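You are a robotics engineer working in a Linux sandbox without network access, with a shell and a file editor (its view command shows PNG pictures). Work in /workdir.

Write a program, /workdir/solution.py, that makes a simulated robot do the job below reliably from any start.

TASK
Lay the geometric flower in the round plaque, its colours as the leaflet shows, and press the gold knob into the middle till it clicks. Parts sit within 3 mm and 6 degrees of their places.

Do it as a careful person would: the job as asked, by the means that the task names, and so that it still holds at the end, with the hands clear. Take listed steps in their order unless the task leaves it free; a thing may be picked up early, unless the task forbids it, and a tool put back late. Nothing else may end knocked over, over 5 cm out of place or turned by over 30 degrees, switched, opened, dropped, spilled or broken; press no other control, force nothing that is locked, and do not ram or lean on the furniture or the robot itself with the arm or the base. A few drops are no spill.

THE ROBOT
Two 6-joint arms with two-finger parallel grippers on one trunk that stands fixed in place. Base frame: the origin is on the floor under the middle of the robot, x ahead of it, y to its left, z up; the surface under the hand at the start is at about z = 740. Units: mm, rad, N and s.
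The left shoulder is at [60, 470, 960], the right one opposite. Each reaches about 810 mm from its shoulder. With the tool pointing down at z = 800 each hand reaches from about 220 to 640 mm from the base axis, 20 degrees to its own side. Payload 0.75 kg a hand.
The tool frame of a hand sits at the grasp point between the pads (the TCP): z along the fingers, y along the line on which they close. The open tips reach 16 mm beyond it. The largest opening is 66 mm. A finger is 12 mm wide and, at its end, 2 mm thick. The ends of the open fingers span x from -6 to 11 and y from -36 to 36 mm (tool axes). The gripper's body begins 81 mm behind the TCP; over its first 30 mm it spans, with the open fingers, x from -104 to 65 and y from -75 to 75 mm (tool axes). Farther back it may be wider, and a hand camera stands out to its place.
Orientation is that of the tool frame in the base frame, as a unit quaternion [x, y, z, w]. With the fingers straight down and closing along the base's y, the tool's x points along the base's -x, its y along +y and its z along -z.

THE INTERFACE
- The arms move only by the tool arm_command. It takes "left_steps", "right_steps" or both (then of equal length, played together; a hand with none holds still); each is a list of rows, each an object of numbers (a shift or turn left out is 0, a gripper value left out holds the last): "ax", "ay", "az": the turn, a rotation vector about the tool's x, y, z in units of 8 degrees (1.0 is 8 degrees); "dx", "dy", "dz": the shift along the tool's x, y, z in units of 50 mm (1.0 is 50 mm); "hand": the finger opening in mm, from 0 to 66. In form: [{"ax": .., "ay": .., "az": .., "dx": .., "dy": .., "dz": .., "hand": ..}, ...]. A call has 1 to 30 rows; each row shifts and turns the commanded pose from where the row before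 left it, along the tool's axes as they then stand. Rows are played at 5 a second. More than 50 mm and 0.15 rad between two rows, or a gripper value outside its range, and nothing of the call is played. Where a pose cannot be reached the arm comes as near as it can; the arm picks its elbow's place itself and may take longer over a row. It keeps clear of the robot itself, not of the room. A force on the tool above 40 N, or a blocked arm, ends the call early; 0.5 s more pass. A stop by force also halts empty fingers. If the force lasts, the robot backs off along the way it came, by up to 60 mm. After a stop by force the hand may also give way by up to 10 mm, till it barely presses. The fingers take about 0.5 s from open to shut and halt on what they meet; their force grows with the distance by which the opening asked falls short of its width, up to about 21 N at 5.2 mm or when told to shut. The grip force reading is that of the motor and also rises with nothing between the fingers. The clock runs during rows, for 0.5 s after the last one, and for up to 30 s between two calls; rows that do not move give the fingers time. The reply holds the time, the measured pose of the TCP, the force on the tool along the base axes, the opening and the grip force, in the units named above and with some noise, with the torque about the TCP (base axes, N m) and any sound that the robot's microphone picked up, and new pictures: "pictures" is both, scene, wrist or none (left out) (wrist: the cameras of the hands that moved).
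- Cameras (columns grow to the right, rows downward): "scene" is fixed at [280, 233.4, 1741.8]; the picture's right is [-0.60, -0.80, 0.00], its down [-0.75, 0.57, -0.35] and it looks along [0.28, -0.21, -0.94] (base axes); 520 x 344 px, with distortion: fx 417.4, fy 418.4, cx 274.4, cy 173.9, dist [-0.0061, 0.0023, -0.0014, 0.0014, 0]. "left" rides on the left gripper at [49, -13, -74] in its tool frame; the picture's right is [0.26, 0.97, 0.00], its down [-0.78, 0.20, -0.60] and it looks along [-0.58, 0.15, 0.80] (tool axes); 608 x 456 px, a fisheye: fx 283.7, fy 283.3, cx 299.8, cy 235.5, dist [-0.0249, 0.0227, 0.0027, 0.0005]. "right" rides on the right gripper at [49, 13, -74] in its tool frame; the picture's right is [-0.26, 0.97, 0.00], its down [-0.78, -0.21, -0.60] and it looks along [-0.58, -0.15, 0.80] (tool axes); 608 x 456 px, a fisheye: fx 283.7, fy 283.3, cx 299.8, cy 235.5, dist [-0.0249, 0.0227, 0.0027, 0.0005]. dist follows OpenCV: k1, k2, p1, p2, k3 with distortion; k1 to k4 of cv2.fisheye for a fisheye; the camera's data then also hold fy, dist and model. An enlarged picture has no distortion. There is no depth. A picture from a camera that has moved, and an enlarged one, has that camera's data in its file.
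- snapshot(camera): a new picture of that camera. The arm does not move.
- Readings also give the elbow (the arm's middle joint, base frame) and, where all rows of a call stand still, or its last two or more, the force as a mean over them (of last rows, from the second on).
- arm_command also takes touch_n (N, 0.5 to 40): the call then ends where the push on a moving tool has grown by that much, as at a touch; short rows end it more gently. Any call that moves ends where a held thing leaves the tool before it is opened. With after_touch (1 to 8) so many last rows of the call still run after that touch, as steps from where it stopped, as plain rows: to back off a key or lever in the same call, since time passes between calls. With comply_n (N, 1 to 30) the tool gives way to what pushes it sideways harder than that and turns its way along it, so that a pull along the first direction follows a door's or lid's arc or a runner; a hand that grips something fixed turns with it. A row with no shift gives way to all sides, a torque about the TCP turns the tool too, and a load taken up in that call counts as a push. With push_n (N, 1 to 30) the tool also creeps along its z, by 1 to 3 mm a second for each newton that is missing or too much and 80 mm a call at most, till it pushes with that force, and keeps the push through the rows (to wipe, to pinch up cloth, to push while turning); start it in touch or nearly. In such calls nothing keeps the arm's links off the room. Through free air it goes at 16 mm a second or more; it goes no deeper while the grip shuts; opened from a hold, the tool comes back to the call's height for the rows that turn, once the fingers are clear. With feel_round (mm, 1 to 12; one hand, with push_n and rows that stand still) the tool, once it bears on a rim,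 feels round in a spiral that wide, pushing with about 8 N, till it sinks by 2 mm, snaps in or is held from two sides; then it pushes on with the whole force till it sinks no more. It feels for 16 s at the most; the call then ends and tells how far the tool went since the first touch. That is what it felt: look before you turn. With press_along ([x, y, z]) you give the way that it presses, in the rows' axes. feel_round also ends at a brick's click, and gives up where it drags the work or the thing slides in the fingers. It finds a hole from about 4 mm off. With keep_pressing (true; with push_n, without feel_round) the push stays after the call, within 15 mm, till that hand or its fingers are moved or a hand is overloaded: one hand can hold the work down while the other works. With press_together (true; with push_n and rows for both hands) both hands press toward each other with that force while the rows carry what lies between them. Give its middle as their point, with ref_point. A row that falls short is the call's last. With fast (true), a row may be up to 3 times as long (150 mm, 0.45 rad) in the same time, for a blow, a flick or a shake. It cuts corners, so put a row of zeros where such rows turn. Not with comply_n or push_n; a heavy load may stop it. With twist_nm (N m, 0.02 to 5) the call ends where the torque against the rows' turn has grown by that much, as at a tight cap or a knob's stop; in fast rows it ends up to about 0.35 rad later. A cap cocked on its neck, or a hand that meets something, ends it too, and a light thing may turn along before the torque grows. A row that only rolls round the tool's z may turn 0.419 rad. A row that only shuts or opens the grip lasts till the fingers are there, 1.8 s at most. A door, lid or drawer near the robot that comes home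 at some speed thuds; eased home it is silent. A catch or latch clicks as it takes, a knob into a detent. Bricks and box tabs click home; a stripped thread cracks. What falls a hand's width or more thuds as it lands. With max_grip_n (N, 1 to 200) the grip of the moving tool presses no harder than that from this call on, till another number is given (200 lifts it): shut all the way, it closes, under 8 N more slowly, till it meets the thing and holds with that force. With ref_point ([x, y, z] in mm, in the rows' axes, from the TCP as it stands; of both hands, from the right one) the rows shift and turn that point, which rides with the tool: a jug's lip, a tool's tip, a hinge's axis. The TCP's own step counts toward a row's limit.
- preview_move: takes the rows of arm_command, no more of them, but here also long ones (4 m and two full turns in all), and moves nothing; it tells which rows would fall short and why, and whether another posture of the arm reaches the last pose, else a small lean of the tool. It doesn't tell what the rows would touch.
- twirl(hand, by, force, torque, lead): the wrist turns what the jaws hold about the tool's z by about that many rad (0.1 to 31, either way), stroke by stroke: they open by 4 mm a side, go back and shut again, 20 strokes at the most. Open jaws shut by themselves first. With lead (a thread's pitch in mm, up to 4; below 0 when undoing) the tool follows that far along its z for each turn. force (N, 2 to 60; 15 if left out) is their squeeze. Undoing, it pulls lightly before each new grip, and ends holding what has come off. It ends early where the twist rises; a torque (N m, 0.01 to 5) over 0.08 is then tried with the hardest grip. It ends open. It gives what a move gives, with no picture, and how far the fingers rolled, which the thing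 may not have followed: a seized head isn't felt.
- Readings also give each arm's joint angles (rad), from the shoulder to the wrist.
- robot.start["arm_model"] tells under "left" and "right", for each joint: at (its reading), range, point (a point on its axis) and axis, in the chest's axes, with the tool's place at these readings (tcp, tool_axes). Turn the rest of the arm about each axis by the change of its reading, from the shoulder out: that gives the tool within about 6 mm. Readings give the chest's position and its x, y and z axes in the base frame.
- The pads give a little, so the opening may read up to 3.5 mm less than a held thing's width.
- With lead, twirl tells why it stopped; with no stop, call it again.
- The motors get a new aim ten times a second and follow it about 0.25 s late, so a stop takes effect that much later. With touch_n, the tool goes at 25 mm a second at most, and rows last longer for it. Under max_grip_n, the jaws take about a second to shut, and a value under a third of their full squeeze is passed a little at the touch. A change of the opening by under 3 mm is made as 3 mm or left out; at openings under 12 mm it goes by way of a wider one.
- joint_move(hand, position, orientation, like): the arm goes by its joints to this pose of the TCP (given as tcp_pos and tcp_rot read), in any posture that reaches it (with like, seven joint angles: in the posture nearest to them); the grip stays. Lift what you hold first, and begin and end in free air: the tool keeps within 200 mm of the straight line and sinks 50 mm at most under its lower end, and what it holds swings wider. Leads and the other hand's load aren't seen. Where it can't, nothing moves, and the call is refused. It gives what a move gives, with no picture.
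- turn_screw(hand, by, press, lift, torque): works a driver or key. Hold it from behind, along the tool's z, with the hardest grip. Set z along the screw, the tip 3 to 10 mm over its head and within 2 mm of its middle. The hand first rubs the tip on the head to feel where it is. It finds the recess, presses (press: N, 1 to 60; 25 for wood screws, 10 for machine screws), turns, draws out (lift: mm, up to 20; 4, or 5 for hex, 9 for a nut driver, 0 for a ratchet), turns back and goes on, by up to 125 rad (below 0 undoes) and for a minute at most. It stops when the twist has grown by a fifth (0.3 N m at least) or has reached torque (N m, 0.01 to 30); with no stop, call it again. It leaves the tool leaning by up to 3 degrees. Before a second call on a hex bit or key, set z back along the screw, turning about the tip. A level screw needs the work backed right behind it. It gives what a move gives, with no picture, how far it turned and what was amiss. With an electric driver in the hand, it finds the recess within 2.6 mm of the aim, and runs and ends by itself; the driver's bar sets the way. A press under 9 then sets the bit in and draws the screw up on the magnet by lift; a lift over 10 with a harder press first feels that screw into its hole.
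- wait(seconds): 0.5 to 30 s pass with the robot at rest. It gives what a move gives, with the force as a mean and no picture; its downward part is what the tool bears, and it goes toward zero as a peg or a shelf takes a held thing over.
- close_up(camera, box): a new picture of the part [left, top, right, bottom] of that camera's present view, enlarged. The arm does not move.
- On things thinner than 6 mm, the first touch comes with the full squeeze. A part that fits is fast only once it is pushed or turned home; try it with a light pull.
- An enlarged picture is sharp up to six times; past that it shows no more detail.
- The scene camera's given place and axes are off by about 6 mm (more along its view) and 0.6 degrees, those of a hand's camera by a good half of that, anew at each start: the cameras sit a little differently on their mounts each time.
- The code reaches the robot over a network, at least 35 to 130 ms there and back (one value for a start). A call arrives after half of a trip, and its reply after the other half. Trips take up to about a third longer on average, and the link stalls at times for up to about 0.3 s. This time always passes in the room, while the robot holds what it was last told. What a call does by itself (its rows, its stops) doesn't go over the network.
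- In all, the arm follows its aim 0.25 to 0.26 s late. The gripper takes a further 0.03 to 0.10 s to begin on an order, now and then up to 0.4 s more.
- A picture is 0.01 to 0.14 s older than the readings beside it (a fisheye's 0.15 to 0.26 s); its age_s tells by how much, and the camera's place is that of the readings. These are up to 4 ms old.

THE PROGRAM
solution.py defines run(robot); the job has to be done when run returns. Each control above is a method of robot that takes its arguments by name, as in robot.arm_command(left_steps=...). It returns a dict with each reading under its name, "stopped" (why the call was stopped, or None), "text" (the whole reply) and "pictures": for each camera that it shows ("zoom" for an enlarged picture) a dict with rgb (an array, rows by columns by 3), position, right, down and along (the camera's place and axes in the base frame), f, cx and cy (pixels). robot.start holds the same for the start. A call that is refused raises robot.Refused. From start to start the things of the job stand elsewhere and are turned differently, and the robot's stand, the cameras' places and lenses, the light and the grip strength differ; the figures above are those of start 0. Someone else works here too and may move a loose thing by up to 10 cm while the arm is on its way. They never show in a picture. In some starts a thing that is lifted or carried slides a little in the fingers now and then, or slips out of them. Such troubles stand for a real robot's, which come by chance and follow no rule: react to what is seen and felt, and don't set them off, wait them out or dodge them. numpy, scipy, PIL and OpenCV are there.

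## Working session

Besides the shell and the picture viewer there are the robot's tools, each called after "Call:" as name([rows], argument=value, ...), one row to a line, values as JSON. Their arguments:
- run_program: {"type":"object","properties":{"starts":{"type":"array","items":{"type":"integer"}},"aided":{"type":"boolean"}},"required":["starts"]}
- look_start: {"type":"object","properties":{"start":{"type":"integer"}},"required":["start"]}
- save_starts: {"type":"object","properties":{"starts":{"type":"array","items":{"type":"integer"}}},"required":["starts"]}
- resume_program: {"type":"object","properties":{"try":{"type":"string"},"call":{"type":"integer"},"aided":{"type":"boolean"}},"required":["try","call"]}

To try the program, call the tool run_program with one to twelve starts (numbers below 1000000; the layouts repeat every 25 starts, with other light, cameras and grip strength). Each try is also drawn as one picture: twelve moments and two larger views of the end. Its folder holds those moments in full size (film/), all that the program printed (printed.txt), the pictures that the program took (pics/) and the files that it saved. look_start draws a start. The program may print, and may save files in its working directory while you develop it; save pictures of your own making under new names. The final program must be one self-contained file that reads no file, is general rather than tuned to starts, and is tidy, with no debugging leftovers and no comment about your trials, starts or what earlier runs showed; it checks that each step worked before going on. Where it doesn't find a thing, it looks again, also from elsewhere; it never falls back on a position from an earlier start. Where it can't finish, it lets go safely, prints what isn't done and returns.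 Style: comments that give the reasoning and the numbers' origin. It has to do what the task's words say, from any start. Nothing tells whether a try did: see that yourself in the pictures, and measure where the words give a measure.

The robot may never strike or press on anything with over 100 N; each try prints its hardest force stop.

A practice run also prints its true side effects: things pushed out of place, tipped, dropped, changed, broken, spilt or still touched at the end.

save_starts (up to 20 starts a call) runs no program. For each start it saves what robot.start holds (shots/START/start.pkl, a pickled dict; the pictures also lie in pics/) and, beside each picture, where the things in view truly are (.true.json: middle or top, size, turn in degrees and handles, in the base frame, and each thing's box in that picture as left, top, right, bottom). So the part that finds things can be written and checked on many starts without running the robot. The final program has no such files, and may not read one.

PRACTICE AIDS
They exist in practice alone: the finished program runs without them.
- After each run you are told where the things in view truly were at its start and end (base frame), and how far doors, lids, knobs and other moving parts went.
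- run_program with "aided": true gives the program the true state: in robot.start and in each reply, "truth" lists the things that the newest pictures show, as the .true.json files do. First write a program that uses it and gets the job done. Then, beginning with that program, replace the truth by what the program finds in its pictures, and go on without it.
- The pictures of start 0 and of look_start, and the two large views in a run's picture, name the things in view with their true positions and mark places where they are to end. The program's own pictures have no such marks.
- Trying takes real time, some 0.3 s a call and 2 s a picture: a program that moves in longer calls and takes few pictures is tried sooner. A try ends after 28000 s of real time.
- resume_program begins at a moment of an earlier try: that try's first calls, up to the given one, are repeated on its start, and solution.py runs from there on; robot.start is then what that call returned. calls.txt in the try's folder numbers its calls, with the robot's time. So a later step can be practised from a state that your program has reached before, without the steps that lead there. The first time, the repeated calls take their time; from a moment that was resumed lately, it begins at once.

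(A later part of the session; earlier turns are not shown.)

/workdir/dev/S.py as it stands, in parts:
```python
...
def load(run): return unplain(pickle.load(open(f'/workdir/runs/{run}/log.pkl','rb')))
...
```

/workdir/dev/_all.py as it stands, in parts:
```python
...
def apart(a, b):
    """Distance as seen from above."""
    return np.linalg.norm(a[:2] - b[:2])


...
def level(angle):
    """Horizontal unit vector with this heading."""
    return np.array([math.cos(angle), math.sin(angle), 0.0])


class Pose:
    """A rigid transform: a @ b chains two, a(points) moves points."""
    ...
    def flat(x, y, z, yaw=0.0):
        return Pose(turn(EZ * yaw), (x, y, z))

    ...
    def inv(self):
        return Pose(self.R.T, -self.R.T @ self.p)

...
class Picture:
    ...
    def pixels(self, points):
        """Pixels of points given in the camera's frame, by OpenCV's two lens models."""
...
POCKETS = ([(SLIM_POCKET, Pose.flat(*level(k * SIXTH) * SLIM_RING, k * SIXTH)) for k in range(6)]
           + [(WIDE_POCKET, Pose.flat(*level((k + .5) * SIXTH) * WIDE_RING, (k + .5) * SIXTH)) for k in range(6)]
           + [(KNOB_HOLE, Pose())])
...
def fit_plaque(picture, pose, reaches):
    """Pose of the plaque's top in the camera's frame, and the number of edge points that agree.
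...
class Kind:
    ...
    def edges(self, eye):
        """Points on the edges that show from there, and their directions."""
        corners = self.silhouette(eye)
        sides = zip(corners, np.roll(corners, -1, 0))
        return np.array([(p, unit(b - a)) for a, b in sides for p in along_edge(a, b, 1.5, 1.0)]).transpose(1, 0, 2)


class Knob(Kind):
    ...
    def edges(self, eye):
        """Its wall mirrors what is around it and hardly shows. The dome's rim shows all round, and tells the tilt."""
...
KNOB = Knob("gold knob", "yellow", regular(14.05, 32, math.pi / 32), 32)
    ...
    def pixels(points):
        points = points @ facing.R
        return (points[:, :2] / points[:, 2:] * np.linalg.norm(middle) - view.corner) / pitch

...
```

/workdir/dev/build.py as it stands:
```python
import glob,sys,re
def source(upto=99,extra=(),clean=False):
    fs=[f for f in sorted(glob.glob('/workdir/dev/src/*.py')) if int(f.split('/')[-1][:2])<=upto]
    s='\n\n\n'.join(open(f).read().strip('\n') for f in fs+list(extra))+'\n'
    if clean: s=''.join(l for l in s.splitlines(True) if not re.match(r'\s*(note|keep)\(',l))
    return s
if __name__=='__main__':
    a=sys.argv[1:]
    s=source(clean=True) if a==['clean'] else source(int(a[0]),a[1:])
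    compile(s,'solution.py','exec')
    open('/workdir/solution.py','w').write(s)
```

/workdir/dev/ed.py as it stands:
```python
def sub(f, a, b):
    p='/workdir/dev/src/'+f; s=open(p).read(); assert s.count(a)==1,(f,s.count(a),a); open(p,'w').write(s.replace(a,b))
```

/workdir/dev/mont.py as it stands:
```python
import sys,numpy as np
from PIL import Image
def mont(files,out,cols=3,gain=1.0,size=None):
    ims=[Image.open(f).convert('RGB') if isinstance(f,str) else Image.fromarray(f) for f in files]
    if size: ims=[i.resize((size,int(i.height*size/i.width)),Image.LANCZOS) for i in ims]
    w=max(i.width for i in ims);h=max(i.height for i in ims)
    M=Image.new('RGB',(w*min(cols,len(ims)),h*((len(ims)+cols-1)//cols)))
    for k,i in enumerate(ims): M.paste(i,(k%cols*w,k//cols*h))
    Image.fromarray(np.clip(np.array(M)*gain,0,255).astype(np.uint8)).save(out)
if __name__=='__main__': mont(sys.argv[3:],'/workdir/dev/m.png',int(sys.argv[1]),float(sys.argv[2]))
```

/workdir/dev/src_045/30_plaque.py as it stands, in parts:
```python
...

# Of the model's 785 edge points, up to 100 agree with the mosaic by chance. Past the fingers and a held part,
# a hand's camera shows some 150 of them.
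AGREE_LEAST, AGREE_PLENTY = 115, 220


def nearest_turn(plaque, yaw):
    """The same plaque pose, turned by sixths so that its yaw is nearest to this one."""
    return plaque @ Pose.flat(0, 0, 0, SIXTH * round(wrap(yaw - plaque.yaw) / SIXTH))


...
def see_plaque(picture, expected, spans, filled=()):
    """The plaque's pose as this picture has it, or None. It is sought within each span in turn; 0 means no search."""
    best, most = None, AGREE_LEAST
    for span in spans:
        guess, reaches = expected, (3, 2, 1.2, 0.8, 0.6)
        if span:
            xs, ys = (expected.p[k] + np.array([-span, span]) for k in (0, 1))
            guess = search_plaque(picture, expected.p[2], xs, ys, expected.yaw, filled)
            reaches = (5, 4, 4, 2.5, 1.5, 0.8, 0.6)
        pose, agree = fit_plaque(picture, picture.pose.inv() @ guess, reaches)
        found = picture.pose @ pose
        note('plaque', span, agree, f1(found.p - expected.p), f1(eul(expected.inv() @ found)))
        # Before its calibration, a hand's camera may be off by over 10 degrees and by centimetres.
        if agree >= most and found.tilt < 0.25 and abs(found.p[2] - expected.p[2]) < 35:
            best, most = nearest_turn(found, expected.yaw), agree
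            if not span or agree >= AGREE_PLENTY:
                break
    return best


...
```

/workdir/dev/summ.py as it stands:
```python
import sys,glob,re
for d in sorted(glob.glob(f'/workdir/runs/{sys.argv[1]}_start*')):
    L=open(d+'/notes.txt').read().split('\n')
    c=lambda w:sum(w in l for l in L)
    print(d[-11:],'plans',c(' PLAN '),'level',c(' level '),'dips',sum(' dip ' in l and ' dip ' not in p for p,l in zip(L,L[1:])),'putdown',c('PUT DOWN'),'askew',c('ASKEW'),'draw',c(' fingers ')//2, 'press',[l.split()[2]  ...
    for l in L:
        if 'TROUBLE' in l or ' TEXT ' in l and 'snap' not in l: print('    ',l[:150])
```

```bash
cd /workdir/dev; cat > f3.py <<'E'
from S import *
import os
rng=np.random.default_rng(0)
rows=[]; ims=[]
for d in ['048_start75','048_start77','045_start53','048_start70','048_start74']:
    L=load(d)
    es=[(e['pic'],e['plaque']) for e in L if e['tag']=='noplaque']
    for pic,pl in es:
        ims.append(pic.rgb)
        pose,ag=fit_plaque(pic,pic.pose.inv()@pl,(3,2,1.2,.8,.6)); print(d,'right',ag)
        r=[]
        for _ in range(60):
            a=rng.uniform(0,6.3); s=rng.uniform(8,70)
            g=Pose.flat(*(pl.p+s*level(a)),pl.yaw+rng.normal()*.15)
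            pose,ag=fit_plaque(pic,pic.pose.inv()@g,(3,2,1.2,.8,.6)); f=pic.pose@pose
            if apart(f.p,pl.p)>4: r.append((ag,round(float(np.linalg.norm(f.p-g.p)),1),round(math.degrees(f.tilt),1)))
        print('   wrong',sorted(r)[-8:])
    es=[e for e in L if e['tag']=='seated' and e['pic'].fisheye and e['name']=='gold knob']
    es+=[dict(e,place=e['place']@POCKETS[0][1].inv()) for e in L if e['tag']=='seated' and e['pic'].fisheye and e['name']=='yellow petal'][:1]
    for e in es:
        pic,pl=e['pic'],e['place']
        pose,ag=fit_plaque(pic,pic.pose.inv()@pl,(3,2,1.2,.8,.6)); print(d,'open view right',ag)
        r=[]
        for _ in range(60):
            a=rng.uniform(0,6.3); s=rng.uniform(8,70)
            g=Pose.flat(*(pl.p+s*level(a)),pl.yaw+rng.normal()*.15)
            pose,ag=fit_plaque(pic,pic.pose.inv()@g,(3,2,1.2,.8,.6)); f=pic.pose@pose
            if apart(f.p,pl.p)>4: r.append((ag,round(float(np.linalg.norm(f.p-g.p)),1),round(math.degrees(f.tilt),1)))
        print('   wrong',sorted(r)[-8:])
Image.fromarray(np.hstack(ims[:2])).save('m.png')
E
python3 f3.py; cp ../solution.py keep_sol.py; cat > ../solution.py <<'E'
def run(robot):
    print(robot.start['text'][:900])
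    robot.snapshot(camera='left')
E
```

```text
048_start75 right 97
   wrong [(26, 4.2, 1.7), (26, 4.8, 2.7), (27, 5.8, 3.6), (27, 6.7, 2.8), (30, 9.6, 1.3), (30, 11.4, 2.8), (31, 6.4, 1.8), (37, 19.3, 1.4)]
048_start75 open view right 332
   wrong [(37, 1.4, 0.8), (37, 4.3, 1.5), (38, 0.8, 1.7), (38, 2.1, 0.4), (39, 5.6, 4.6), (40, 1.8, 1.2), (41, 4.9, 3.0), (43, 1.9, 0.9)]
048_start75 open view right 547
   wrong [(42, 3.9, 0.5), (42, 4.0, 1.1), (43, 3.3, 0.4), (45, 1.3, 1.1), (47, 1.1, 2.2), (48, 1.6, 0.4), (51, 0.5, 1.4), (60, 1.4, 0.8)]
048_start77 right 114
   wrong [(25, 7.4, 4.2), (26, 2.6, 1.4), (26, 14.7, 9.2), (29, 5.6, 3.5), (30, 4.0, 0.6), (30, 4.0, 2.5), (31, 2.1, 1.5), (34, 8.3, 7.7)]
048_start77 open view right 352
   wrong [(40, 1.9, 1.8), (40, 2.4, 1.1), (41, 0.8, 0.2), (41, 2.9, 0.2), (42, 1.4, 0.3), (43, 1.4, 1.4), (45, 1.7, 1.8), (49, 2.8, 0.6)]
048_start77 open view right 561
   wrong [(43, 5.3, 0.9), (44, 1.3, 0.8), (44, 1.8, 0.3), (45, 1.5, 0.4), (45, 1.6, 0.4), (45, 5.6, 3.2), (49, 5.5, 2.2), (53, 2.9, 2.6)]
045_start53 open view right 341
   wrong [(37, 3.1, 1.3), (37, 7.7, 4.0), (38, 1.7, 0.4), (38, 3.9, 1.1), (39, 2.6, 0.6), (39, 2.7, 1.4), (40, 1.2, 2.7), (43, 5.1, 1.3)]
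045_start53 open view right 561
   wrong [(43, 5.6, 1.7), (46, 5.2, 1.8), (47, 3.9, 0.9), (51, 3.4, 1.2), (52, 0.9, 0.0), (55, 0.9, 0.7), (56, 2.0, 0.7), (62, 1.5, 1.8)]
048_start70 open view right 343
   wrong [(34, 6.4, 3.1), (35, 0.9, 3.1), (35, 1.0, 2.5), (36, 1.9, 1.6), (37, 1.1, 2.1), (40, 0.9, 1.4), (43, 1.0, 1.1), (51, 2.3, 1.7)]
048_start70 open view right 533
   wrong [(39, 0.9, 1.6), (39, 2.5, 1.6), (43, 2.4, 1.3), (44, 1.3, 0.3), (45, 1.8, 1.0), (47, 2.7, 0.6), (59, 2.8, 2.2), (59, 4.0, 0.7)]
048_start74 open view right 365
   wrong [(37, 1.5, 0.2), (38, 1.6, 0.5), (39, 8.0, 1.5), (40, 1.1, 0.6), (40, 1.2, 1.8), (40, 3.3, 1.4), (46, 4.2, 2.5), (51, 7.3, 0.4)]
048_start74 open view right 557
   wrong [(39, 2.6, 1.2), (40, 1.3, 1.8), (42, 1.6, 1.0), (45, 2.5, 1.8), (45, 4.0, 1.0), (46, 2.5, 1.1), (47, 1.5, 2.3), (73, 4.4, 2.4)]
```

View /workdir/dev/m.png

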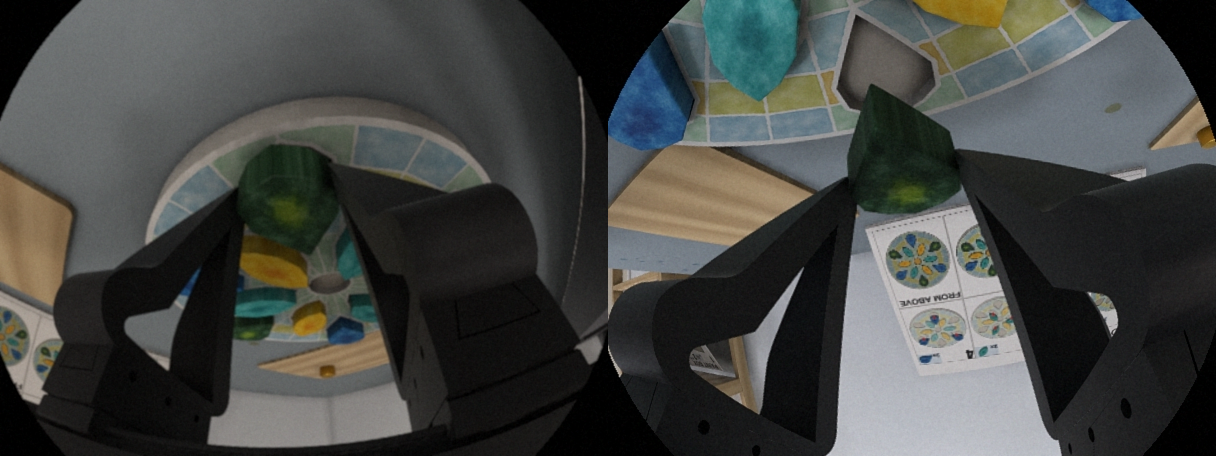

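Call:
resume_program(try="048_start76", call=75)

```text
start 76: the program ran to its end; ended at 123 s after 1 calls; force stops 1, the hardest at 40 N; side effects: none; picture: runs/049_start76/film.png
truly, at the start (base frame, mm): round plaque middle [508.0, -46.0, 751.0], turned -89.0 degrees; yellow petal middle [475.0, 295.0, 754.0], turned -152.0 degrees; teal petal middle [478.0, 205.0, 754.0], turned -5.0 degrees; yellow petal middle [638.0, 180.0, 754.0], turned -151.0 degrees; teal petal middle [478.0, 141.0, 754.0], turned 3.0 degrees; yellow petal middle [549.0, 199.0, 754.0], turned -42.0 degrees; teal petal middle [563.0, 284.0, 754.0], turned 147.0 degrees; blue petal middle [469.0, -250.0, 754.0], turned 26.0 degrees; green petal middle [441.0, -377.0, 753.0], turned 85.0 degrees; blue petal middle [594.0, -240.0, 754.0], turned -5.0 degrees; green petal middle [541.0, -398.0, 754.0], turned 44.0 degrees; blue petal middle [587.0, -307.0, 754.0], turned -108.0 degrees; green petal middle [674.0, -338.0, 754.0], turned -133.0 degrees; gold knob middle [639.0, 257.0, 756.0], turned -69.0 degrees; slim petal board middle [548.0, 205.0, 743.0], turned -90.0 degrees
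truly, at the end (base frame, mm): round plaque middle [508.0, -46.0, 751.0], turned -89.0 degrees; yellow petal middle [475.0, 295.0, 754.0], turned -152.0 degrees; teal petal middle [478.0, 205.0, 754.0], turned -5.0 degrees; yellow petal middle [638.0, 180.0, 754.0], turned -151.0 degrees; teal petal middle [478.0, 141.0, 754.0], turned 3.0 degrees; yellow petal middle [549.0, 199.0, 754.0], turned -42.0 degrees; teal petal middle [563.0, 284.0, 754.0], turned 147.0 degrees; blue petal middle [469.0, -250.0, 754.0], turned 26.0 degrees; green petal middle [441.0, -377.0, 753.0], turned 85.0 degrees; blue petal middle [594.0, -240.0, 754.0], turned -5.0 degrees; green petal middle [541.0, -398.0, 754.0], turned 44.0 degrees; blue petal middle [587.0, -307.0, 754.0], turned -108.0 degrees; green petal middle [674.0, -338.0, 754.0], turned -133.0 degrees; gold knob middle [639.0, 257.0, 756.0], turned -69.0 degrees; slim petal board middle [548.0, 205.0, 743.0], turned -90.0 degrees; wide petal board middle [557.0, -306.0, 743.0], turned -87.0 degrees
time_s: 123.1
left_tcp_pos: [456.7, 56.4, 775.8]
left_tcp_rot: [-0.593, 0.804, 0.017, -0.037]
left_contact_force: [-1.1, 1.2, 0.0]
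left_wrist_torque: [-0.11, -0.12, -0.02]
left_width: 0.0
left_grip_force: 0.0
left_joint angles: [0.782, 1.07, 0.0, 0.763, 0.072, 1.354, 2.037]
left_elbow: [266.9, 264.0, 1052.0]
right_tcp_pos: [455.2, -125.2, 828.7]
right_tcp_rot: [0.523, 0.852, 0.012, 0.01]
right_contact_force: [-2.9, -1.8, -0.8]
right_wrist_torque: [0.11, -0.11, -0.02]
right_width: 65.7
right_grip_force: 0.2
right_joint angles: [0.723, 0.721, 0.0, 1.253, -0.014, 1.138, 1.827]
right_elbow: [241.8, -310.2, 1146.0]
left joints allow a turn about the tool's z of: [5.061, -0.873]
chest position: [-0.0, -0.1, 960.0]
chest axes: [[1.0, 0.0, 0.0], [0.0, 1.0, 0.0], [0.0, 0.0, 1.0]]
stops so far: 1, the hardest at 40 N
stopped in row 6 (left hand): the force on the tool passed its limit at 40 N (the
```

```bash
cd /workdir/dev; python3 - <<'E'
from ed import sub
sub('30_plaque.py', """# Of the model's 785 edge points, up to 100 agree with the mosaic by chance. Past the fingers and a held part,
# a hand's camera shows some 150 of them.
AGREE_LEAST, AGREE_PLENTY = 115, 220
""", """# Of the model's 785 edge points, up to 70 agree with the mosaic by chance, and up to 100 at the best place of
# a search. Past the fingers and a held part, a hand's camera may show as few as 100 of them.
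AGREE_LEAST, AGREE_SURE, AGREE_PLENTY = 80, 115, 220
""")
sub('30_plaque.py', """        if agree >= most and found.tilt < 0.25 and abs(found.p[2] - expected.p[2]) < 35:
            best, most = nearest_turn(found, expected.yaw), agree
            if not span or agree >= AGREE_PLENTY:
                break
""", """        is_likely = found.tilt < 0.25 and abs(found.p[2] - expected.p[2]) < 35
        if is_likely and agree >= max(most, AGREE_SURE if span else 0):
            best, most = nearest_turn(found, expected.yaw), agree
            if agree >= (AGREE_PLENTY if span else AGREE_SURE):
                break
""")
E
grep -n AGREE_ src/*.py; python3 build.py 99 dbg.py
```

```text
src/30_plaque.py:137:AGREE_LEAST, AGREE_SURE, AGREE_PLENTY = 80, 115, 220
src/30_plaque.py:151:    best, most = None, AGREE_LEAST
src/30_plaque.py:163:        if is_likely and agree >= max(most, AGREE_SURE if span else 0):
src/30_plaque.py:165:            if agree >= (AGREE_PLENTY if span else AGREE_SURE):
src/60_scene.py:39:        if agree < AGREE_PLENTY or seen.tilt > 0.1 or abs(seen.p[2] - PLAQUE_Z) > 0.1 * np.linalg.norm(seen.p - eye):
```

Call:
run_program(starts=[82,83,84,85,86,87,88,89,90,91,92,94])

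```text
start 82: the program ran to its end; ended at 824 s after 530 calls; force stops 0; side effects: none; picture: runs/050_start82/film.png
truly, at the start (base frame, mm): round plaque middle [558.0, -5.0, 751.0], turned -90.0 degrees; yellow petal middle [478.0, 319.0, 754.0], turned 7.0 degrees; teal petal middle [478.0, 255.0, 754.0], turned -5.0 degrees; yellow petal middle [661.0, 365.0, 753.0], turned 116.0 degrees; teal petal middle [478.0, 191.0, 754.0], turned 3.0 degrees; yellow petal middle [544.0, 189.0, 754.0], turned 107.0 degrees; teal petal middle [564.0, 255.0, 754.0], turned 4.0 degrees; blue petal middle [456.0, -203.0, 754.0], turned -29.0 degrees; green petal middle [611.0, -367.0, 754.0], turned -67.0 degrees; blue petal middle [566.0, -179.0, 754.0], turned 108.0 degrees; green petal middle [441.0, -329.0, 754.0], turned 173.0 degrees; blue petal middle [670.0, -238.0, 753.0], turned -79.0 degrees; green petal middle [605.0, -287.0, 754.0], turned 104.0 degrees; gold knob middle [599.0, 201.0, 756.0], turned 11.0 degrees; slim petal board middle [548.0, 255.0, 743.0], turned -90.0 degrees
truly, at the end (base frame, mm): round plaque middle [546.0, -6.0, 751.0], turned -89.0 degrees; yellow petal middle [546.0, -57.0, 765.0], turned -89.0 degrees; teal petal middle [590.0, -31.0, 765.0], turned -30.0 degrees; yellow petal middle [499.0, 19.0, 765.0], turned 150.0 degrees; teal petal middle [500.0, -32.0, 765.0], turned -149.0 degrees; yellow petal middle [589.0, 21.0, 765.0], turned 32.0 degrees; teal petal middle [544.0, 47.0, 765.0], turned -89.0 degrees; blue petal middle [588.0, 70.0, 764.0], turned 61.0 degrees; green petal middle [500.0, 69.0, 765.0], turned 121.0 degrees; blue petal middle [590.0, -81.0, 765.0], turned -59.0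 degrees; green petal middle [632.0, -4.0, 765.0], turned 1.0 degrees; blue petal middle [457.0, -7.0, 765.0], turned -179.0 degrees; green petal middle [502.0, -82.0, 764.0], turned -119.0 degrees; gold knob middle [546.0, -6.0, 767.0], turned 28.0 degrees; wide petal board middle [549.0, -265.0, 743.0], turned -90.0 degrees; slim petal board middle [548.0, 255.0, 743.0], turned -90.0 degrees
The flower is laid and the knob has clicked.
calls 530 t 823.0

start 83: the program ran to its end; ended at 1353 s after 901 calls; force stops 0; side effects: none; picture: runs/050_start83/film.png
truly, at the start (base frame, mm): round plaque middle [583.0, -59.0, 751.0], turned 96.0 degrees; yellow petal middle [528.0, 269.0, 754.0], turned 7.0 degrees; teal petal middle [528.0, 205.0, 754.0], turned -5.0 degrees; yellow petal middle [614.0, 269.0, 754.0], turned -8.0 degrees; teal petal middle [528.0, 141.0, 754.0], turned 3.0 degrees; yellow petal middle [682.0, 111.0, 754.0], turned -18.0 degrees; teal petal middle [656.0, 186.0, 754.0], turned 156.0 degrees; blue petal middle [477.0, -415.0, 753.0], turned -118.0 degrees; green petal middle [587.0, -421.0, 753.0], turned -13.0 degrees; blue petal middle [592.0, -239.0, 754.0], turned 99.0 degrees; green petal middle [629.0, -333.0, 754.0], turned 74.0 degrees; blue petal middle [673.0, -426.0, 752.0], turned -178.0 degrees; green petal middle [507.0, -233.0, 754.0], turned 11.0 degrees; gold knob middle [681.0, 290.0, 756.0], turned 43.0 degrees; slim petal board middle [598.0, 205.0, 743.0], turned -90.0 degrees; wide petal board middle [598.0, -315.0, 743.0], turned -90.0 degrees
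truly, at the end (base frame, mm): round plaque middle [564.0, -55.0, 751.0], turned 96.0 degrees; yellow petal middle [569.0, -106.0, 765.0], turned -85.0 degrees; teal petal middle [610.0, -76.0, 765.0], turned -24.0 degrees; yellow petal middle [605.0, -25.0, 765.0], turned 38.0 degrees; teal petal middle [521.0, -85.0, 765.0], turned -144.0 degrees; yellow petal middle [515.0, -34.0, 765.0], turned 156.0 degrees; teal petal middle [558.0, -3.0, 765.0], turned 95.0 degrees; blue petal middle [615.0, -125.0, 765.0], turned -54.0 degrees; green petal middle [512.0, 15.0, 765.0], turned 126.0 degrees; blue petal middle [477.0, -64.0, 765.0], turned -174.0 degrees; green petal middle [528.0, -135.0, 765.0], turned -114.0 degrees; blue petal middle [599.0, 25.0, 765.0], turned 66.0 degrees; green petal middle [650.0, -46.0, 765.0], turned 6.0 degrees; gold knob middle [795.0, 288.0, 750.0], turned -60.0 degrees
Looking again: a gold knob did not come between the fingers
Looking again: a gold knob lies out of reach
Looking again: a gold knob lies out of reach
Looking again: a gold knob lies out of reach
Looking again: a gold knob lies out of reach
Looking again: a gold knob lies out of reach
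Looking again: a gold knob lies out of reach
Looking again: a gold knob lies out of reach
Looking again: a gold knob lies out of reach
Looking again: a gold knob lies out of reach
Giving up: a gold knob lies out of reach
Not laid: gold knob
The knob has not clicked.
calls 901 t 1352.2

start 84: the program ran to its end; ended at 778 s after 519 calls; force stops 0; side effects: none; picture: runs/050_start84/film.png
truly, at the start (base frame, mm): round plaque middle [558.0, 45.0, 751.0], turned -90.0 degrees; yellow petal middle [472.0, 364.0, 754.0], turned 10.0 degrees; teal petal middle [476.0, 300.0, 754.0], turned -2.0 degrees; yellow petal middle [563.0, 247.0, 754.0], turned 121.0 degrees; teal petal middle [479.0, 236.0, 754.0], turned 6.0 degrees; yellow petal middle [634.0, 303.0, 754.0], turned 126.0 degrees; teal petal middle [553.0, 353.0, 754.0], turned 93.0 degrees; blue petal middle [659.0, -330.0, 752.0], turned 105.0 degrees; green petal middle [530.0, -250.0, 754.0], turned -168.0 degrees; blue petal middle [594.0, -175.0, 754.0], turned 134.0 degrees; green petal middle [509.0, -128.0, 754.0], turned -55.0 degrees; blue petal middle [420.0, -315.0, 752.0], turned 4.0 degrees; green petal middle [628.0, -250.0, 754.0], turned 162.0 degrees; gold knob middle [627.0, 416.0, 754.0], turned 67.0 degrees; slim petal board middle [546.0, 304.0, 743.0], turned -87.0 degrees
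truly, at the end (base frame, mm): round plaque middle [544.0, 41.0, 751.0], turned -90.0 degrees; yellow petal middle [543.0, -11.0, 765.0], turned -90.0 degrees; teal petal middle [588.0, 15.0, 765.0], turned -32.0 degrees; yellow petal middle [589.0, 67.0, 765.0], turned 30.0 degrees; teal petal middle [498.0, 16.0, 765.0], turned -149.0 degrees; yellow petal middle [498.0, 68.0, 765.0], turned -32.0 degrees; teal petal middle [544.0, 93.0, 765.0], turned -90.0 degrees; blue petal middle [588.0, 116.0, 765.0], turned 60.0 degrees; green petal middle [631.0, 41.0, 765.0], turned 0.0 degrees; blue petal middle [456.0, 42.0, 765.0], turned 178.0 degrees; green petal middle [500.0, 117.0, 765.0], turned 120.0 degrees; blue petal middle [587.0, -35.0, 765.0], turned -60.0 degrees; green petal middle [499.0, -34.0, 765.0], turned -120.0 degrees; gold knob middle [544.0, 41.0, 767.0], turned 35.0 degrees; slim petal board middle [546.0, 304.0, 743.0], turned -87.0 degrees
The flower is laid and the knob has clicked.
calls 519 t 777.0

start 85: the program ran to its end; ended at 915 s after 584 calls; force stops 0; side effects: none; picture: runs/050_start85/film.png
truly, at the start (base frame, mm): round plaque middle [558.0, 45.0, 751.0], turned -93.0 degrees; yellow petal middle [477.0, 364.0, 754.0], turned 9.0 degrees; teal petal middle [478.0, 300.0, 754.0], turned -3.0 degrees; yellow petal middle [546.0, 363.0, 754.0], turned -100.0 degrees; teal petal middle [480.0, 236.0, 754.0], turned 5.0 degrees; yellow petal middle [626.0, 223.0, 754.0], turned 122.0 degrees; teal petal middle [564.0, 302.0, 754.0], turned 6.0 degrees; blue petal middle [503.0, -151.0, 754.0], turned 7.0 degrees; green petal middle [514.0, -284.0, 754.0], turned 175.0 degrees; blue petal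 middle [657.0, -173.0, 754.0], turned 111.0 degrees; green petal middle [436.0, -320.0, 753.0], turned -168.0 degrees; blue petal middle [629.0, -328.0, 752.0], turned 163.0 degrees; green petal middle [490.0, -207.0, 754.0], turned 170.0 degrees; gold knob middle [629.0, 314.0, 756.0], turned 175.0 degrees; wide petal board middle [548.0, -215.0, 743.0], turned -90.0 degrees; slim petal board middle [548.0, 301.0, 743.0], turned -88.0 degrees
truly, at the end (base frame, mm): round plaque middle [538.0, 42.0, 751.0], turned -93.0 degrees; yellow petal middle [534.0, -9.0, 765.0], turned -93.0 degrees; teal petal middle [580.0, 14.0, 765.0], turned -35.0 degrees; yellow petal middle [583.0, 65.0, 765.0], turned -153.0 degrees; teal petal middle [490.0, 19.0, 765.0], turned 27.0 degrees; yellow petal middle [493.0, 71.0, 765.0], turned -35.0 degrees; teal petal middle [540.0, 94.0, 765.0], turned -93.0 degrees; blue petal middle [585.0, 115.0, 765.0], turned 57.0 degrees; green petal middle [498.0, 121.0, 765.0], turned 117.0 degrees; blue petal middle [576.0, -36.0, 765.0], turned -63.0 degrees; green petal middle [624.0, 37.0, 765.0], turned -3.0 degrees; blue petal middle [451.0, 48.0, 765.0], turned 176.0 degrees; green petal middle [489.0, -30.0, 765.0], turned -123.0 degrees; gold knob middle [538.0, 42.0, 767.0], turned 138.0 degrees; slim petal board middle [548.0, 301.0, 743.0], turned -88.0 degrees
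Looking again: a green petal did not come between the fingers
The flower is laid and the knob has clicked.
calls 584 t 913.3

start 86: the program ran to its end; ended at 884 s after 574 calls; force stops 0; side effects: none; picture: runs/050_start86/film.png
truly, at the start (base frame, mm): round plaque middle [561.0, -17.0, 751.0], turned -92.0 degrees; yellow petal middle [478.0, 319.0, 754.0], turned 7.0 degrees; teal petal middle [478.0, 255.0, 754.0], turned -5.0 degrees; yellow petal middle [624.0, 295.0, 754.0], turned -179.0 degrees; teal petal middle [386.0, 347.0, 748.0], turned -65.0 degrees; yellow petal middle [519.0, 204.0, 754.0], turned 156.0 degrees; teal petal middle [564.0, 255.0, 754.0], turned 4.0 degrees; blue petal middle [571.0, -349.0, 754.0], turned 90.0 degrees; green petal middle [501.0, -288.0, 754.0], turned -107.0 degrees; blue petal middle [657.0, -242.0, 754.0], turned 113.0 degrees; green petal middle [421.0, -345.0, 752.0], turned 68.0 degrees; blue petal middle [499.0, -369.0, 754.0], turned -90.0 degrees; green petal middle [678.0, -334.0, 752.0], turned 131.0 degrees; gold knob middle [645.0, 205.0, 756.0], turned -97.0 degrees; slim petal board middle [548.0, 255.0, 743.0], turned -90.0 degrees
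truly, at the end (base frame, mm): round plaque middle [553.0, -16.0, 751.0], turned -92.0 degrees; yellow petal middle [550.0, -68.0, 765.0], turned -92.0 degrees; teal petal middle [506.0, -41.0, 765.0], turned 29.0 degrees; yellow petal middle [508.0, 12.0, 765.0], turned 148.0 degrees; teal petal middle [596.0, -43.0, 765.0], turned 148.0 degrees; yellow petal middle [598.0, 8.0, 765.0], turned -151.0 degrees; teal petal middle [554.0, 36.0, 765.0], turned -93.0 degrees; blue petal middle [465.0, -13.0, 765.0], turned 178.0 degrees; green petal middle [511.0, 61.0, 765.0], turned 118.0 degrees; blue petal middle [594.0, -94.0, 765.0], turned -62.0 degrees; green petal middle [506.0, -91.0, 764.0], turned -121.0 degrees; blue petal middle [599.0, 58.0, 765.0], turned 58.0 degrees; green petal middle [640.0, -19.0, 765.0], turned -2.0 degrees; gold knob middle [553.0, -16.0, 767.0], turned -109.0 degrees; wide petal board middle [546.0, -268.0, 743.0], turned -91.0 degrees
Looking again: a blue petal does not lie in its pocket
The flower is laid and the knob has clicked.
calls 574 t 883.3

start 87: the program ran to its end; ended at 863 s after 577 calls; force stops 0; side effects: none; picture: runs/050_start87/film.png
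truly, at the start (base frame, mm): round plaque middle [558.0, 8.0, 751.0], turned -86.0 degrees; yellow petal middle [475.0, 322.0, 754.0], turned 11.0 degrees; teal petal middle [479.0, 258.0, 754.0], turned -1.0 degrees; yellow petal middle [560.0, 328.0, 754.0], turned -4.0 degrees; teal petal middle [483.0, 195.0, 754.0], turned 7.0 degrees; yellow petal middle [593.0, 186.0, 754.0], turned -10.0 degrees; teal petal middle [565.0, 264.0, 754.0], turned 8.0 degrees; blue petal middle [508.0, -221.0, 754.0], turned 14.0 degrees; green petal middle [515.0, -285.0, 754.0], turned -178.0 degrees; blue petal middle [665.0, -177.0, 754.0], turned -40.0 degrees; green petal middle [483.0, -359.0, 754.0], turned -155.0 degrees; blue petal middle [670.0, -291.0, 754.0], turned 94.0 degrees; green petal middle [591.0, -220.0, 754.0], turned -78.0 degrees; gold knob middle [657.0, 337.0, 756.0], turned 126.0 degrees; wide petal board middle [560.0, -279.0, 743.0], turned -83.0 degrees; slim petal board middle [549.0, 263.0, 743.0], turned -86.0 degrees
truly, at the end (base frame, mm): round plaque middle [546.0, 11.0, 751.0], turned -82.0 degrees; yellow petal middle [552.0, -40.0, 765.0], turned -83.0 degrees; teal petal middle [593.0, -9.0, 765.0], turned -23.0 degrees; yellow petal middle [587.0, 43.0, 765.0], turned 38.0 degrees; teal petal middle [504.0, -21.0, 765.0], turned -142.0 degrees; yellow petal middle [497.0, 31.0, 765.0], turned 157.0 degrees; teal petal middle [539.0, 63.0, 765.0], turned -83.0 degrees; blue petal middle [579.0, 92.0, 765.0], turned 68.0 degrees; green petal middle [492.0, 80.0, 765.0], turned 128.0 degrees; blue petal middle [459.0, -1.0, 765.0], turned -173.0 degrees; green petal middle [632.0, 22.0, 765.0], turned 8.0 degrees; blue petal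 middle [599.0, -58.0, 764.0], turned -52.0 degrees; green petal middle [512.0, -70.0, 765.0], turned -112.0 degrees; gold knob middle [546.0, 11.0, 767.0], turned 40.0 degrees; slim petal board middle [549.0, 263.0, 743.0], turned -86.0 degrees; wide petal board middle [560.0, -279.0, 743.0], turned -83.0 degrees
The flower is laid and the knob has clicked.
calls 577 t 861.9

start 88: the program ran to its end; ended at 955 s after 616 calls; force stops 0; side effects: none; picture: runs/050_start88/film.png
truly, at the start (base frame, mm): round plaque middle [516.0, -12.0, 751.0], turned -94.0 degrees; yellow petal middle [399.0, 354.0, 748.0], turned -169.0 degrees; teal petal middle [478.0, 255.0, 754.0], turned -5.0 degrees; yellow petal middle [572.0, 171.0, 754.0], turned 146.0 degrees; teal petal middle [478.0, 191.0, 754.0], turned 3.0 degrees; yellow petal middle [633.0, 290.0, 754.0], turned -95.0 degrees; teal petal middle [564.0, 255.0, 754.0], turned 4.0 degrees; blue petal middle [503.0, -201.0, 754.0], turned 7.0 degrees; green petal middle [503.0, -265.0, 754.0], turned 175.0 degrees; blue petal middle [479.0, -330.0, 754.0], turned 84.0 degrees; green petal middle [664.0, -346.0, 754.0], turned 123.0 degrees; blue petal middle [580.0, -300.0, 754.0], turned 94.0 degrees; green petal middle [623.0, -219.0, 754.0], turned 71.0 degrees; gold knob middle [651.0, 169.0, 756.0], turned 65.0 degrees; slim petal board middle [548.0, 255.0, 743.0], turned -90.0 degrees
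truly, at the end (base frame, mm): round plaque middle [505.0, -11.0, 751.0], turned -94.0 degrees; yellow petal middle [501.0, -63.0, 765.0], turned 86.0 degrees; teal petal middle [547.0, -40.0, 765.0], turned 145.0 degrees; yellow petal middle [551.0, 12.0, 765.0], turned -152.0 degrees; teal petal middle [457.0, -34.0, 765.0], turned 27.0 degrees; yellow petal middle [461.0, 18.0, 765.0], turned -34.0 degrees; teal petal middle [508.0, 41.0, 765.0], turned -94.0 degrees; blue petal middle [418.0, -5.0, 765.0], turned 176.0 degrees; green petal middle [591.0, -17.0, 765.0], turned -4.0 degrees; blue petal middle [553.0, 62.0, 765.0], turned 56.0 degrees; green petal middle [455.0, -84.0, 765.0], turned -124.0 degrees; blue petal middle [543.0, -90.0, 765.0], turned -64.0 degrees; green petal middle [466.0, 67.0, 765.0], turned 116.0 degrees; gold knob middle [505.0, -11.0, 767.0], turned 44.0 degrees; wide petal board middle [549.0, -265.0, 743.0], turned -90.0 degrees
The flower is laid and the knob has clicked.
calls 616 t 953.2

start 89: the program ran to its end; ended at 860 s after 574 calls; force stops 0; side effects: none; picture: runs/050_start89/film.png
truly, at the start (base frame, mm): round plaque middle [547.0, 45.0, 751.0], turned -90.0 degrees; yellow petal middle [478.0, 369.0, 754.0], turned 7.0 degrees; teal petal middle [478.0, 305.0, 754.0], turned -5.0 degrees; yellow petal middle [645.0, 351.0, 754.0], turned 167.0 degrees; teal petal middle [478.0, 241.0, 754.0], turned 3.0 degrees; yellow petal middle [585.0, 252.0, 754.0], turned -130.0 degrees; teal petal middle [633.0, 415.0, 752.0], turned -138.0 degrees; blue petal middle [505.0, -140.0, 754.0], turned -58.0 degrees; green petal middle [508.0, -227.0, 754.0], turned -178.0 degrees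; blue petal middle [650.0, -161.0, 754.0], turned -56.0 degrees; green petal middle [452.0, -292.0, 754.0], turned 0.0 degrees; blue petal middle [563.0, -293.0, 754.0], turned 54.0 degrees; green petal middle [671.0, -286.0, 754.0], turned 114.0 degrees; gold knob middle [673.0, 274.0, 754.0], turned 165.0 degrees; slim petal board middle [548.0, 305.0, 743.0], turned -90.0 degrees; wide petal board middle [552.0, -221.0, 743.0], turned -83.0 degrees
truly, at the end (base frame, mm): round plaque middle [530.0, 41.0, 751.0], turned -90.0 degrees; yellow petal middle [529.0, -11.0, 765.0], turned -90.0 degrees; teal petal middle [574.0, 15.0, 765.0], turned -32.0 degrees; yellow petal middle [485.0, 67.0, 765.0], turned 149.0 degrees; teal petal middle [484.0, 15.0, 765.0], turned -150.0 degrees; yellow petal middle [575.0, 66.0, 765.0], turned -150.0 degrees; teal petal middle [530.0, 93.0, 765.0], turned 90.0 degrees; blue petal middle [573.0, -36.0, 765.0], turned -60.0 degrees; green petal middle [486.0, 117.0, 765.0], turned 120.0 degrees; blue petal middle [443.0, 41.0, 765.0], turned 180.0 degrees; green petal middle [617.0, 40.0, 765.0], turned 0.0 degrees; blue petal middle [574.0, 116.0, 765.0], turned 60.0 degrees; green petal middle [485.0, -35.0, 765.0], turned -120.0 degrees; gold knob middle [530.0, 41.0, 767.0], turned 154.0 degrees; slim petal board middle [548.0, 305.0, 743.0], turned -90.0 degrees
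The flower is laid and the knob has clicked.
calls 574 t 858.5

start 90: the program ran to its end; ended at 829 s after 542 calls; force stops 0; side effects: none; picture: runs/050_start90/film.png
truly, at the start (base frame, mm): round plaque middle [540.0, 0.0, 751.0], turned 175.0 degrees; yellow petal middle [478.0, 319.0, 754.0], turned 7.0 degrees; teal petal middle [478.0, 255.0, 754.0], turned -5.0 degrees; yellow petal middle [579.0, 303.0, 754.0], turned -41.0 degrees; teal petal middle [478.0, 191.0, 754.0], turned 3.0 degrees; yellow petal middle [564.0, 191.0, 754.0], turned -2.0 degrees; teal petal middle [639.0, 320.0, 754.0], turned 80.0 degrees; blue petal middle [512.0, -197.0, 754.0], turned 120.0 degrees; green petal middle [497.0, -267.0, 754.0], turned 175.0 degrees; blue petal middle [587.0, -371.0, 754.0], turned -141.0 degrees; green petal middle [461.0, -361.0, 754.0], turned -150.0 degrees; blue petal middle [660.0, -221.0, 754.0], turned -11.0 degrees; green petal middle [583.0, -268.0, 754.0], turned 4.0 degrees; gold knob middle [632.0, 201.0, 756.0], turned 34.0 degrees; wide petal board middle [542.0, -267.0, 743.0], turned -90.0 degrees; slim petal board middle [548.0, 255.0, 743.0], turned -90.0 degrees
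truly, at the end (base frame, mm): round plaque middle [527.0, -2.0, 751.0], turned 174.0 degrees; yellow petal middle [547.0, -50.0, 765.0], turned -66.0 degrees; teal petal middle [578.0, -8.0, 765.0], turned -6.0 degrees; yellow petal middle [557.0, 39.0, 765.0], turned 55.0 degrees; teal petal middle [496.0, -44.0, 765.0], turned -126.0 degrees; yellow petal middle [475.0, 3.0, 765.0], turned 173.0 degrees; teal petal middle [506.0, 45.0, 765.0], turned -66.0 degrees; blue petal middle [597.0, -54.0, 765.0], turned -36.0 degrees; green petal middle [456.0, 49.0, 765.0], turned 144.0 degrees; blue petal middle [536.0, 85.0, 765.0], turned 84.0 degrees; green petal middle [606.0, 33.0, 765.0], turned 24.0 degrees; blue petal middle [447.0, -38.0, 765.0], turned -156.0 degrees; green petal middle [517.0, -90.0, 765.0], turned -96.0 degrees; gold knob middle [527.0, -2.0, 767.0], turned 11.0 degrees
Looking again: a teal petal is not where it was seen
The flower is laid and the knob has clicked.
calls 542 t 827.6

start 91: the program ran to its end; ended at 914 s after 601 calls; force stops 0; side effects: none; picture: runs/050_start91/film.png
truly, at the start (base frame, mm): round plaque middle [543.0, -48.0, 751.0], turned -88.0 degrees; yellow petal middle [387.0, 326.0, 748.0], turned 123.0 degrees; teal petal middle [478.0, 205.0, 754.0], turned -5.0 degrees; yellow petal middle [481.0, 310.0, 753.0], turned 170.0 degrees; teal petal middle [478.0, 141.0, 754.0], turned 3.0 degrees; yellow petal middle [577.0, 152.0, 754.0], turned -26.0 degrees; teal petal middle [564.0, 205.0, 754.0], turned 4.0 degrees; blue petal middle [512.0, -284.0, 754.0], turned 88.0 degrees; green petal middle [673.0, -272.0, 753.0], turned -179.0 degrees; blue petal middle [460.0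, -254.0, 754.0], turned -86.0 degrees; green petal middle [421.0, -370.0, 753.0], turned -25.0 degrees; blue petal middle [543.0, -356.0, 754.0], turned -20.0 degrees; green petal middle [675.0, -407.0, 752.0], turned 120.0 degrees; gold knob middle [659.0, 213.0, 756.0], turned 108.0 degrees; slim petal board middle [548.0, 205.0, 743.0], turned -90.0 degrees; wide petal board middle [548.0, -315.0, 743.0], turned -90.0 degrees
truly, at the end (base frame, mm): round plaque middle [520.0, -45.0, 751.0], turned -91.0 degrees; yellow petal middle [519.0, -97.0, 765.0], turned -92.0 degrees; teal petal middle [564.0, -71.0, 765.0], turned 149.0 degrees; yellow petal middle [565.0, -20.0, 765.0], turned -149.0 degrees; teal petal middle [474.0, -70.0, 765.0], turned -151.0 degrees; yellow petal middle [475.0, -18.0, 765.0], turned -31.0 degrees; teal petal middle [520.0, 7.0, 765.0], turned -91.0 degrees; blue petal middle [562.0, -121.0, 765.0], turned -61.0 degrees; green petal middle [475.0, -120.0, 765.0], turned -121.0 degrees; blue petal middle [565.0, 30.0, 765.0], turned 59.0 degrees; green petal middle [477.0, 31.0, 765.0], turned 119.0 degrees; blue petal middle [432.0, -43.0, 765.0], turned 179.0 degrees; green petal middle [607.0, -47.0, 765.0], turned -1.0 degrees; gold knob middle [520.0, -45.0, 767.0], turned 32.0 degrees
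The flower is laid and the knob has clicked.
calls 601 t 912.9

start 92: the program ran to its end; ended at 846 s after 554 calls; force stops 0; side effects: none; picture: runs/050_start92/film.png
truly, at the start (base frame, mm): round plaque middle [554.0, 42.0, 751.0], turned -84.0 degrees; yellow petal middle [478.0, 369.0, 754.0], turned 7.0 degrees; teal petal middle [484.0, 299.0, 754.0], turned 71.0 degrees; yellow petal middle [647.0, 346.0, 754.0], turned 178.0 degrees; teal petal middle [478.0, 241.0, 754.0], turned 3.0 degrees; yellow petal middle [543.0, 243.0, 754.0], turned -105.0 degrees; teal petal middle [564.0, 305.0, 754.0], turned 4.0 degrees; blue petal middle [476.0, -141.0, 754.0], turned -86.0 degrees; green petal middle [671.0, -176.0, 752.0], turned 109.0 degrees; blue petal middle [589.0, -151.0, 754.0], turned -8.0 degrees; green petal middle [505.0, -309.0, 754.0], turned 103.0 degrees; blue petal middle [613.0, -261.0, 754.0], turned 171.0 degrees; green petal middle [487.0, -207.0, 754.0], turned 171.0 degrees; gold knob middle [572.0, 352.0, 756.0], turned 158.0 degrees; wide petal board middle [548.0, -215.0, 743.0], turned -90.0 degrees; slim petal board middle [548.0, 305.0, 743.0], turned -90.0 degrees
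truly, at the end (base frame, mm): round plaque middle [547.0, 40.0, 751.0], turned -81.0 degrees; yellow petal middle [555.0, -11.0, 765.0], turned -81.0 degrees; teal petal middle [595.0, 22.0, 765.0], turned -22.0 degrees; yellow petal middle [498.0, 59.0, 765.0], turned 158.0 degrees; teal petal middle [506.0, 7.0, 765.0], turned -140.0 degrees; yellow petal middle [587.0, 73.0, 765.0], turned -140.0 degrees; teal petal middle [539.0, 91.0, 765.0], turned -81.0 degrees; blue petal middle [602.0, -27.0, 765.0], turned -51.0 degrees; green petal middle [515.0, -42.0, 765.0], turned -111.0 degrees; blue petal middle [578.0, 121.0, 765.0], turned 69.0 degrees; green petal middle [633.0, 54.0, 765.0], turned 9.0 degrees; blue petal middle [462.0, 27.0, 765.0], turned -171.0 degrees; green petal middle [492.0, 108.0, 765.0], turned 129.0 degrees; gold knob middle [547.0, 40.0, 767.0], turned 78.0 degrees; slim petal board middle [548.0, 305.0, 743.0], turned -90.0 degrees
The flower is laid and the knob has clicked.
calls 554 t 845.1

start 94: the program ran to its end; ended at 912 s after 585 calls; force stops 0; side effects: none; picture: runs/050_start94/film.png
truly, at the start (base frame, mm): round plaque middle [558.0, -5.0, 751.0], turned -90.0 degrees; yellow petal middle [473.0, 321.0, 754.0], turned 77.0 degrees; teal petal middle [478.0, 242.0, 754.0], turned 3.0 degrees; yellow petal middle [593.0, 325.0, 754.0], turned -35.0 degrees; teal petal middle [487.0, 179.0, 754.0], turned 11.0 degrees; yellow petal middle [551.0, 251.0, 754.0], turned -140.0 degrees; teal petal middle [648.0, 250.0, 754.0], turned -61.0 degrees; blue petal middle [485.0, -178.0, 754.0], turned 129.0 degrees; green petal middle [472.0, -279.0, 754.0], turned -126.0 degrees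; blue petal middle [670.0, -256.0, 752.0], turned 104.0 degrees; green petal middle [473.0, -368.0, 754.0], turned 68.0 degrees; blue petal middle [589.0, -329.0, 754.0], turned 180.0 degrees; green petal middle [595.0, -225.0, 754.0], turned -51.0 degrees; gold knob middle [615.0, 150.0, 754.0], turned 20.0 degrees; slim petal board middle [548.0, 252.0, 743.0], turned -82.0 degrees; wide petal board middle [546.0, -266.0, 743.0], turned -88.0 degrees
truly, at the end (base frame, mm): round plaque middle [550.0, -5.0, 751.0], turned -91.0 degrees; yellow petal middle [548.0, -57.0, 765.0], turned -92.0 degrees; teal petal middle [593.0, -31.0, 765.0], turned -31.0 degrees; yellow petal middle [504.0, 22.0, 765.0], turned 148.0 degrees; teal petal middle [503.0, -30.0, 765.0], turned -150.0 degrees; yellow petal middle [594.0, 20.0, 765.0], turned -150.0 degrees; teal petal middle [550.0, 47.0, 765.0], turned 89.0 degrees; blue petal middle [595.0, 71.0, 765.0], turned 59.0 degrees; green petal middle [507.0, 72.0, 764.0], turned 119.0 degrees; blue petal middle [461.0, -3.0, 765.0], turned 179.0 degrees; green petal middle [636.0, -7.0, 765.0], turned -1.0 degrees; blue petal middle [592.0, -81.0, 765.0], turned -61.0 degrees; green petal middle [504.0, -80.0, 765.0], turned -121.0 degrees; gold knob middle [550.0, -5.0, 767.0], turned 30.0 degrees; wide petal board middle [546.0, -266.0, 743.0], turned -88.0 degrees
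The flower is laid and the knob has clicked.
calls 585 t 910.5
```

```bash
cd /workdir/dev; python3 summ.py 050 | grep -v 'out of reach'; n=$(grep -n 'find gold' ../runs/050_start83/notes.txt | head -1 | cut -d: -f1); tail -n +$n ../runs/050_start83/notes.txt | grep -v ' seated \|fits' | cut -c1-170 | head -40; cat > f4.py <<'E'
from S import *
L=load('050_start83')
ims=[]
for e in L:
    if e['tag']=='find' and e['name']=='gold knob' and len(ims)<4:
        im=e['pic'].rgb.copy()
        if e['best'] is not None:
            P=e['pic'].pose.inv()@e['best']; pts,_=KNOB.edges(P.inv().p)
            for u in e['pic'].pixels(P(pts)): cv2.circle(im,tuple(np.int32(u)),0,(255,0,255))
        ims.append(im)
Image.fromarray(np.vstack([np.hstack(ims[:2]),np.hstack(ims[2:4])])).save('m.png')
E
python3 f4.py
```

```text
050_start82 plans 14 level 13 dips 13 putdown 1 askew 0 draw 2 press ['18']
050_start83 plans 17 level 15 dips 16 putdown 4 askew 0 draw 4 press []
     574 TROUBLE a gold knob did not come between the fingers 
050_start84 plans 13 level 13 dips 13 putdown 0 askew 0 draw 2 press ['8']
050_start85 plans 15 level 13 dips 16 putdown 1 askew 0 draw 2 press ['13']
     369 TROUBLE a green petal did not come between the fingers 
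050_start86 plans 15 level 14 dips 15 putdown 1 askew 0 draw 2 press ['8']
     345 TROUBLE a blue petal does not lie in its pocket 
050_start87 plans 14 level 14 dips 16 putdown 1 askew 0 draw 2 press ['33']
050_start88 plans 15 level 19 dips 19 putdown 2 askew 0 draw 2 press ['23']
050_start89 plans 15 level 16 dips 16 putdown 2 askew 0 draw 2 press ['18']
050_start90 plans 14 level 13 dips 14 putdown 0 askew 0 draw 2 press ['23']
     247 TROUBLE a teal petal is not where it was seen 
050_start91 plans 15 level 17 dips 18 putdown 2 askew 0 draw 2 press ['23']
050_start92 plans 14 level 13 dips 13 putdown 1 askew 0 draw 3 press ['33']
050_start94 plans 15 level 16 dips 17 putdown 2 askew 0 draw 2 press ['18']
567 find gold knob [690.5, 288.7, 743.5] [-0.3, -1.1, 0.0] 0.92
567 PLAN gold knob pocket 12 direct True lengthwise False [0.0, -0.42] cost 0.5 opening 44.0
571 find gold knob [687.3, 287.9, 744.5] [0.2, 1.1, 0.0] 0.79
573 pick err [-1.8, 0.8, -0.9]
574 width 0.0
574 TROUBLE a gold knob did not come between the fingers 
579 scene plaque 586 [367.3, 5.2, 763.3] [-0.1, 0.1, 36.9]
583 UNSURE set()
583 DRAW [367.3, 5.6, 762.0] 36.9 goal [366.4, 5.0, 762.0] 35.4
592 find gold knob [807.3, 285.9, 734.3] [1.0, -2.2, 0.1] 0.82
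592 TROUBLE a gold knob lies out of reach 
598 scene plaque 573 [367.3, 5.2, 763.2] [-0.1, 0.1, 36.9]
602 UNSURE set()
602 DRAW [367.3, 5.7, 762.0] 36.9 goal [366.4, 5.0, 762.0] 35.4
611 find gold knob [806.2, 286.2, 734.4] [1.4, -1.9, -0.0] 0.86
611 TROUBLE a gold knob lies out of reach 
617 scene plaque 575 [367.3, 5.2, 763.4] [-0.1, 0.1, 36.9]
621 UNSURE set()
621 DRAW [367.3, 5.7, 762.0] 36.9 goal [366.4, 5.0, 762.0] 35.4
640 find gold knob [807.3, 285.7, 734.0] [0.7, -2.3, -0.0] 0.89
640 TROUBLE a gold knob lies out of reach 
646 scene plaque 581 [367.3, 5.3, 763.0] [-0.1, 0.1, 36.9]
650 UNSURE set()
650 DRAW [367.3, 5.7, 762.0] 36.9 goal [366.4, 5.0, 762.0] 35.4
669 find gold knob [807.8, 286.3, 734.0] [1.1, -2.6, 0.0] 0.84
669 TROUBLE a gold knob lies out of reach 
675 scene plaque 577 [367.3, 5.2, 763.2] [-0.1, 0.1, 36.9]
679 UNSURE set()
679 DRAW [367.3, 5.6, 762.0] 36.9 goal [366.4, 5.0, 762.0] 35.4
698 find gold knob [807.7, 286.3, 734.0] [1.3, -2.3, -0.0] 0.85
698 TROUBLE a gold knob lies out of reach 
704 scene plaque 577 [367.3, 5.2, 763.3] [-0.1, 0.1, 36.9]
708 UNSURE set()
708 DRAW [367.3, 5.7, 762.0] 36.9 goal [366.4, 5.0, 762.0] 35.4
727 find gold knob [806.7, 286.2, 734.5] [0.5, -2.0, -0.1] 0.9
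727 TROUBLE a gold knob lies out of reach 
733 scene plaque 578 [367.3, 5.2, 763.3] [-0.1, 0.1, 36.9]
737 UNSURE set()
737 DRAW [367.3, 5.7, 762.0] 36.9 goal [366.4, 5.0, 762.0] 35.4
756 find gold knob [808.1, 286.0, 733.3] [1.1, -2.5, -0.1] 0.87
```

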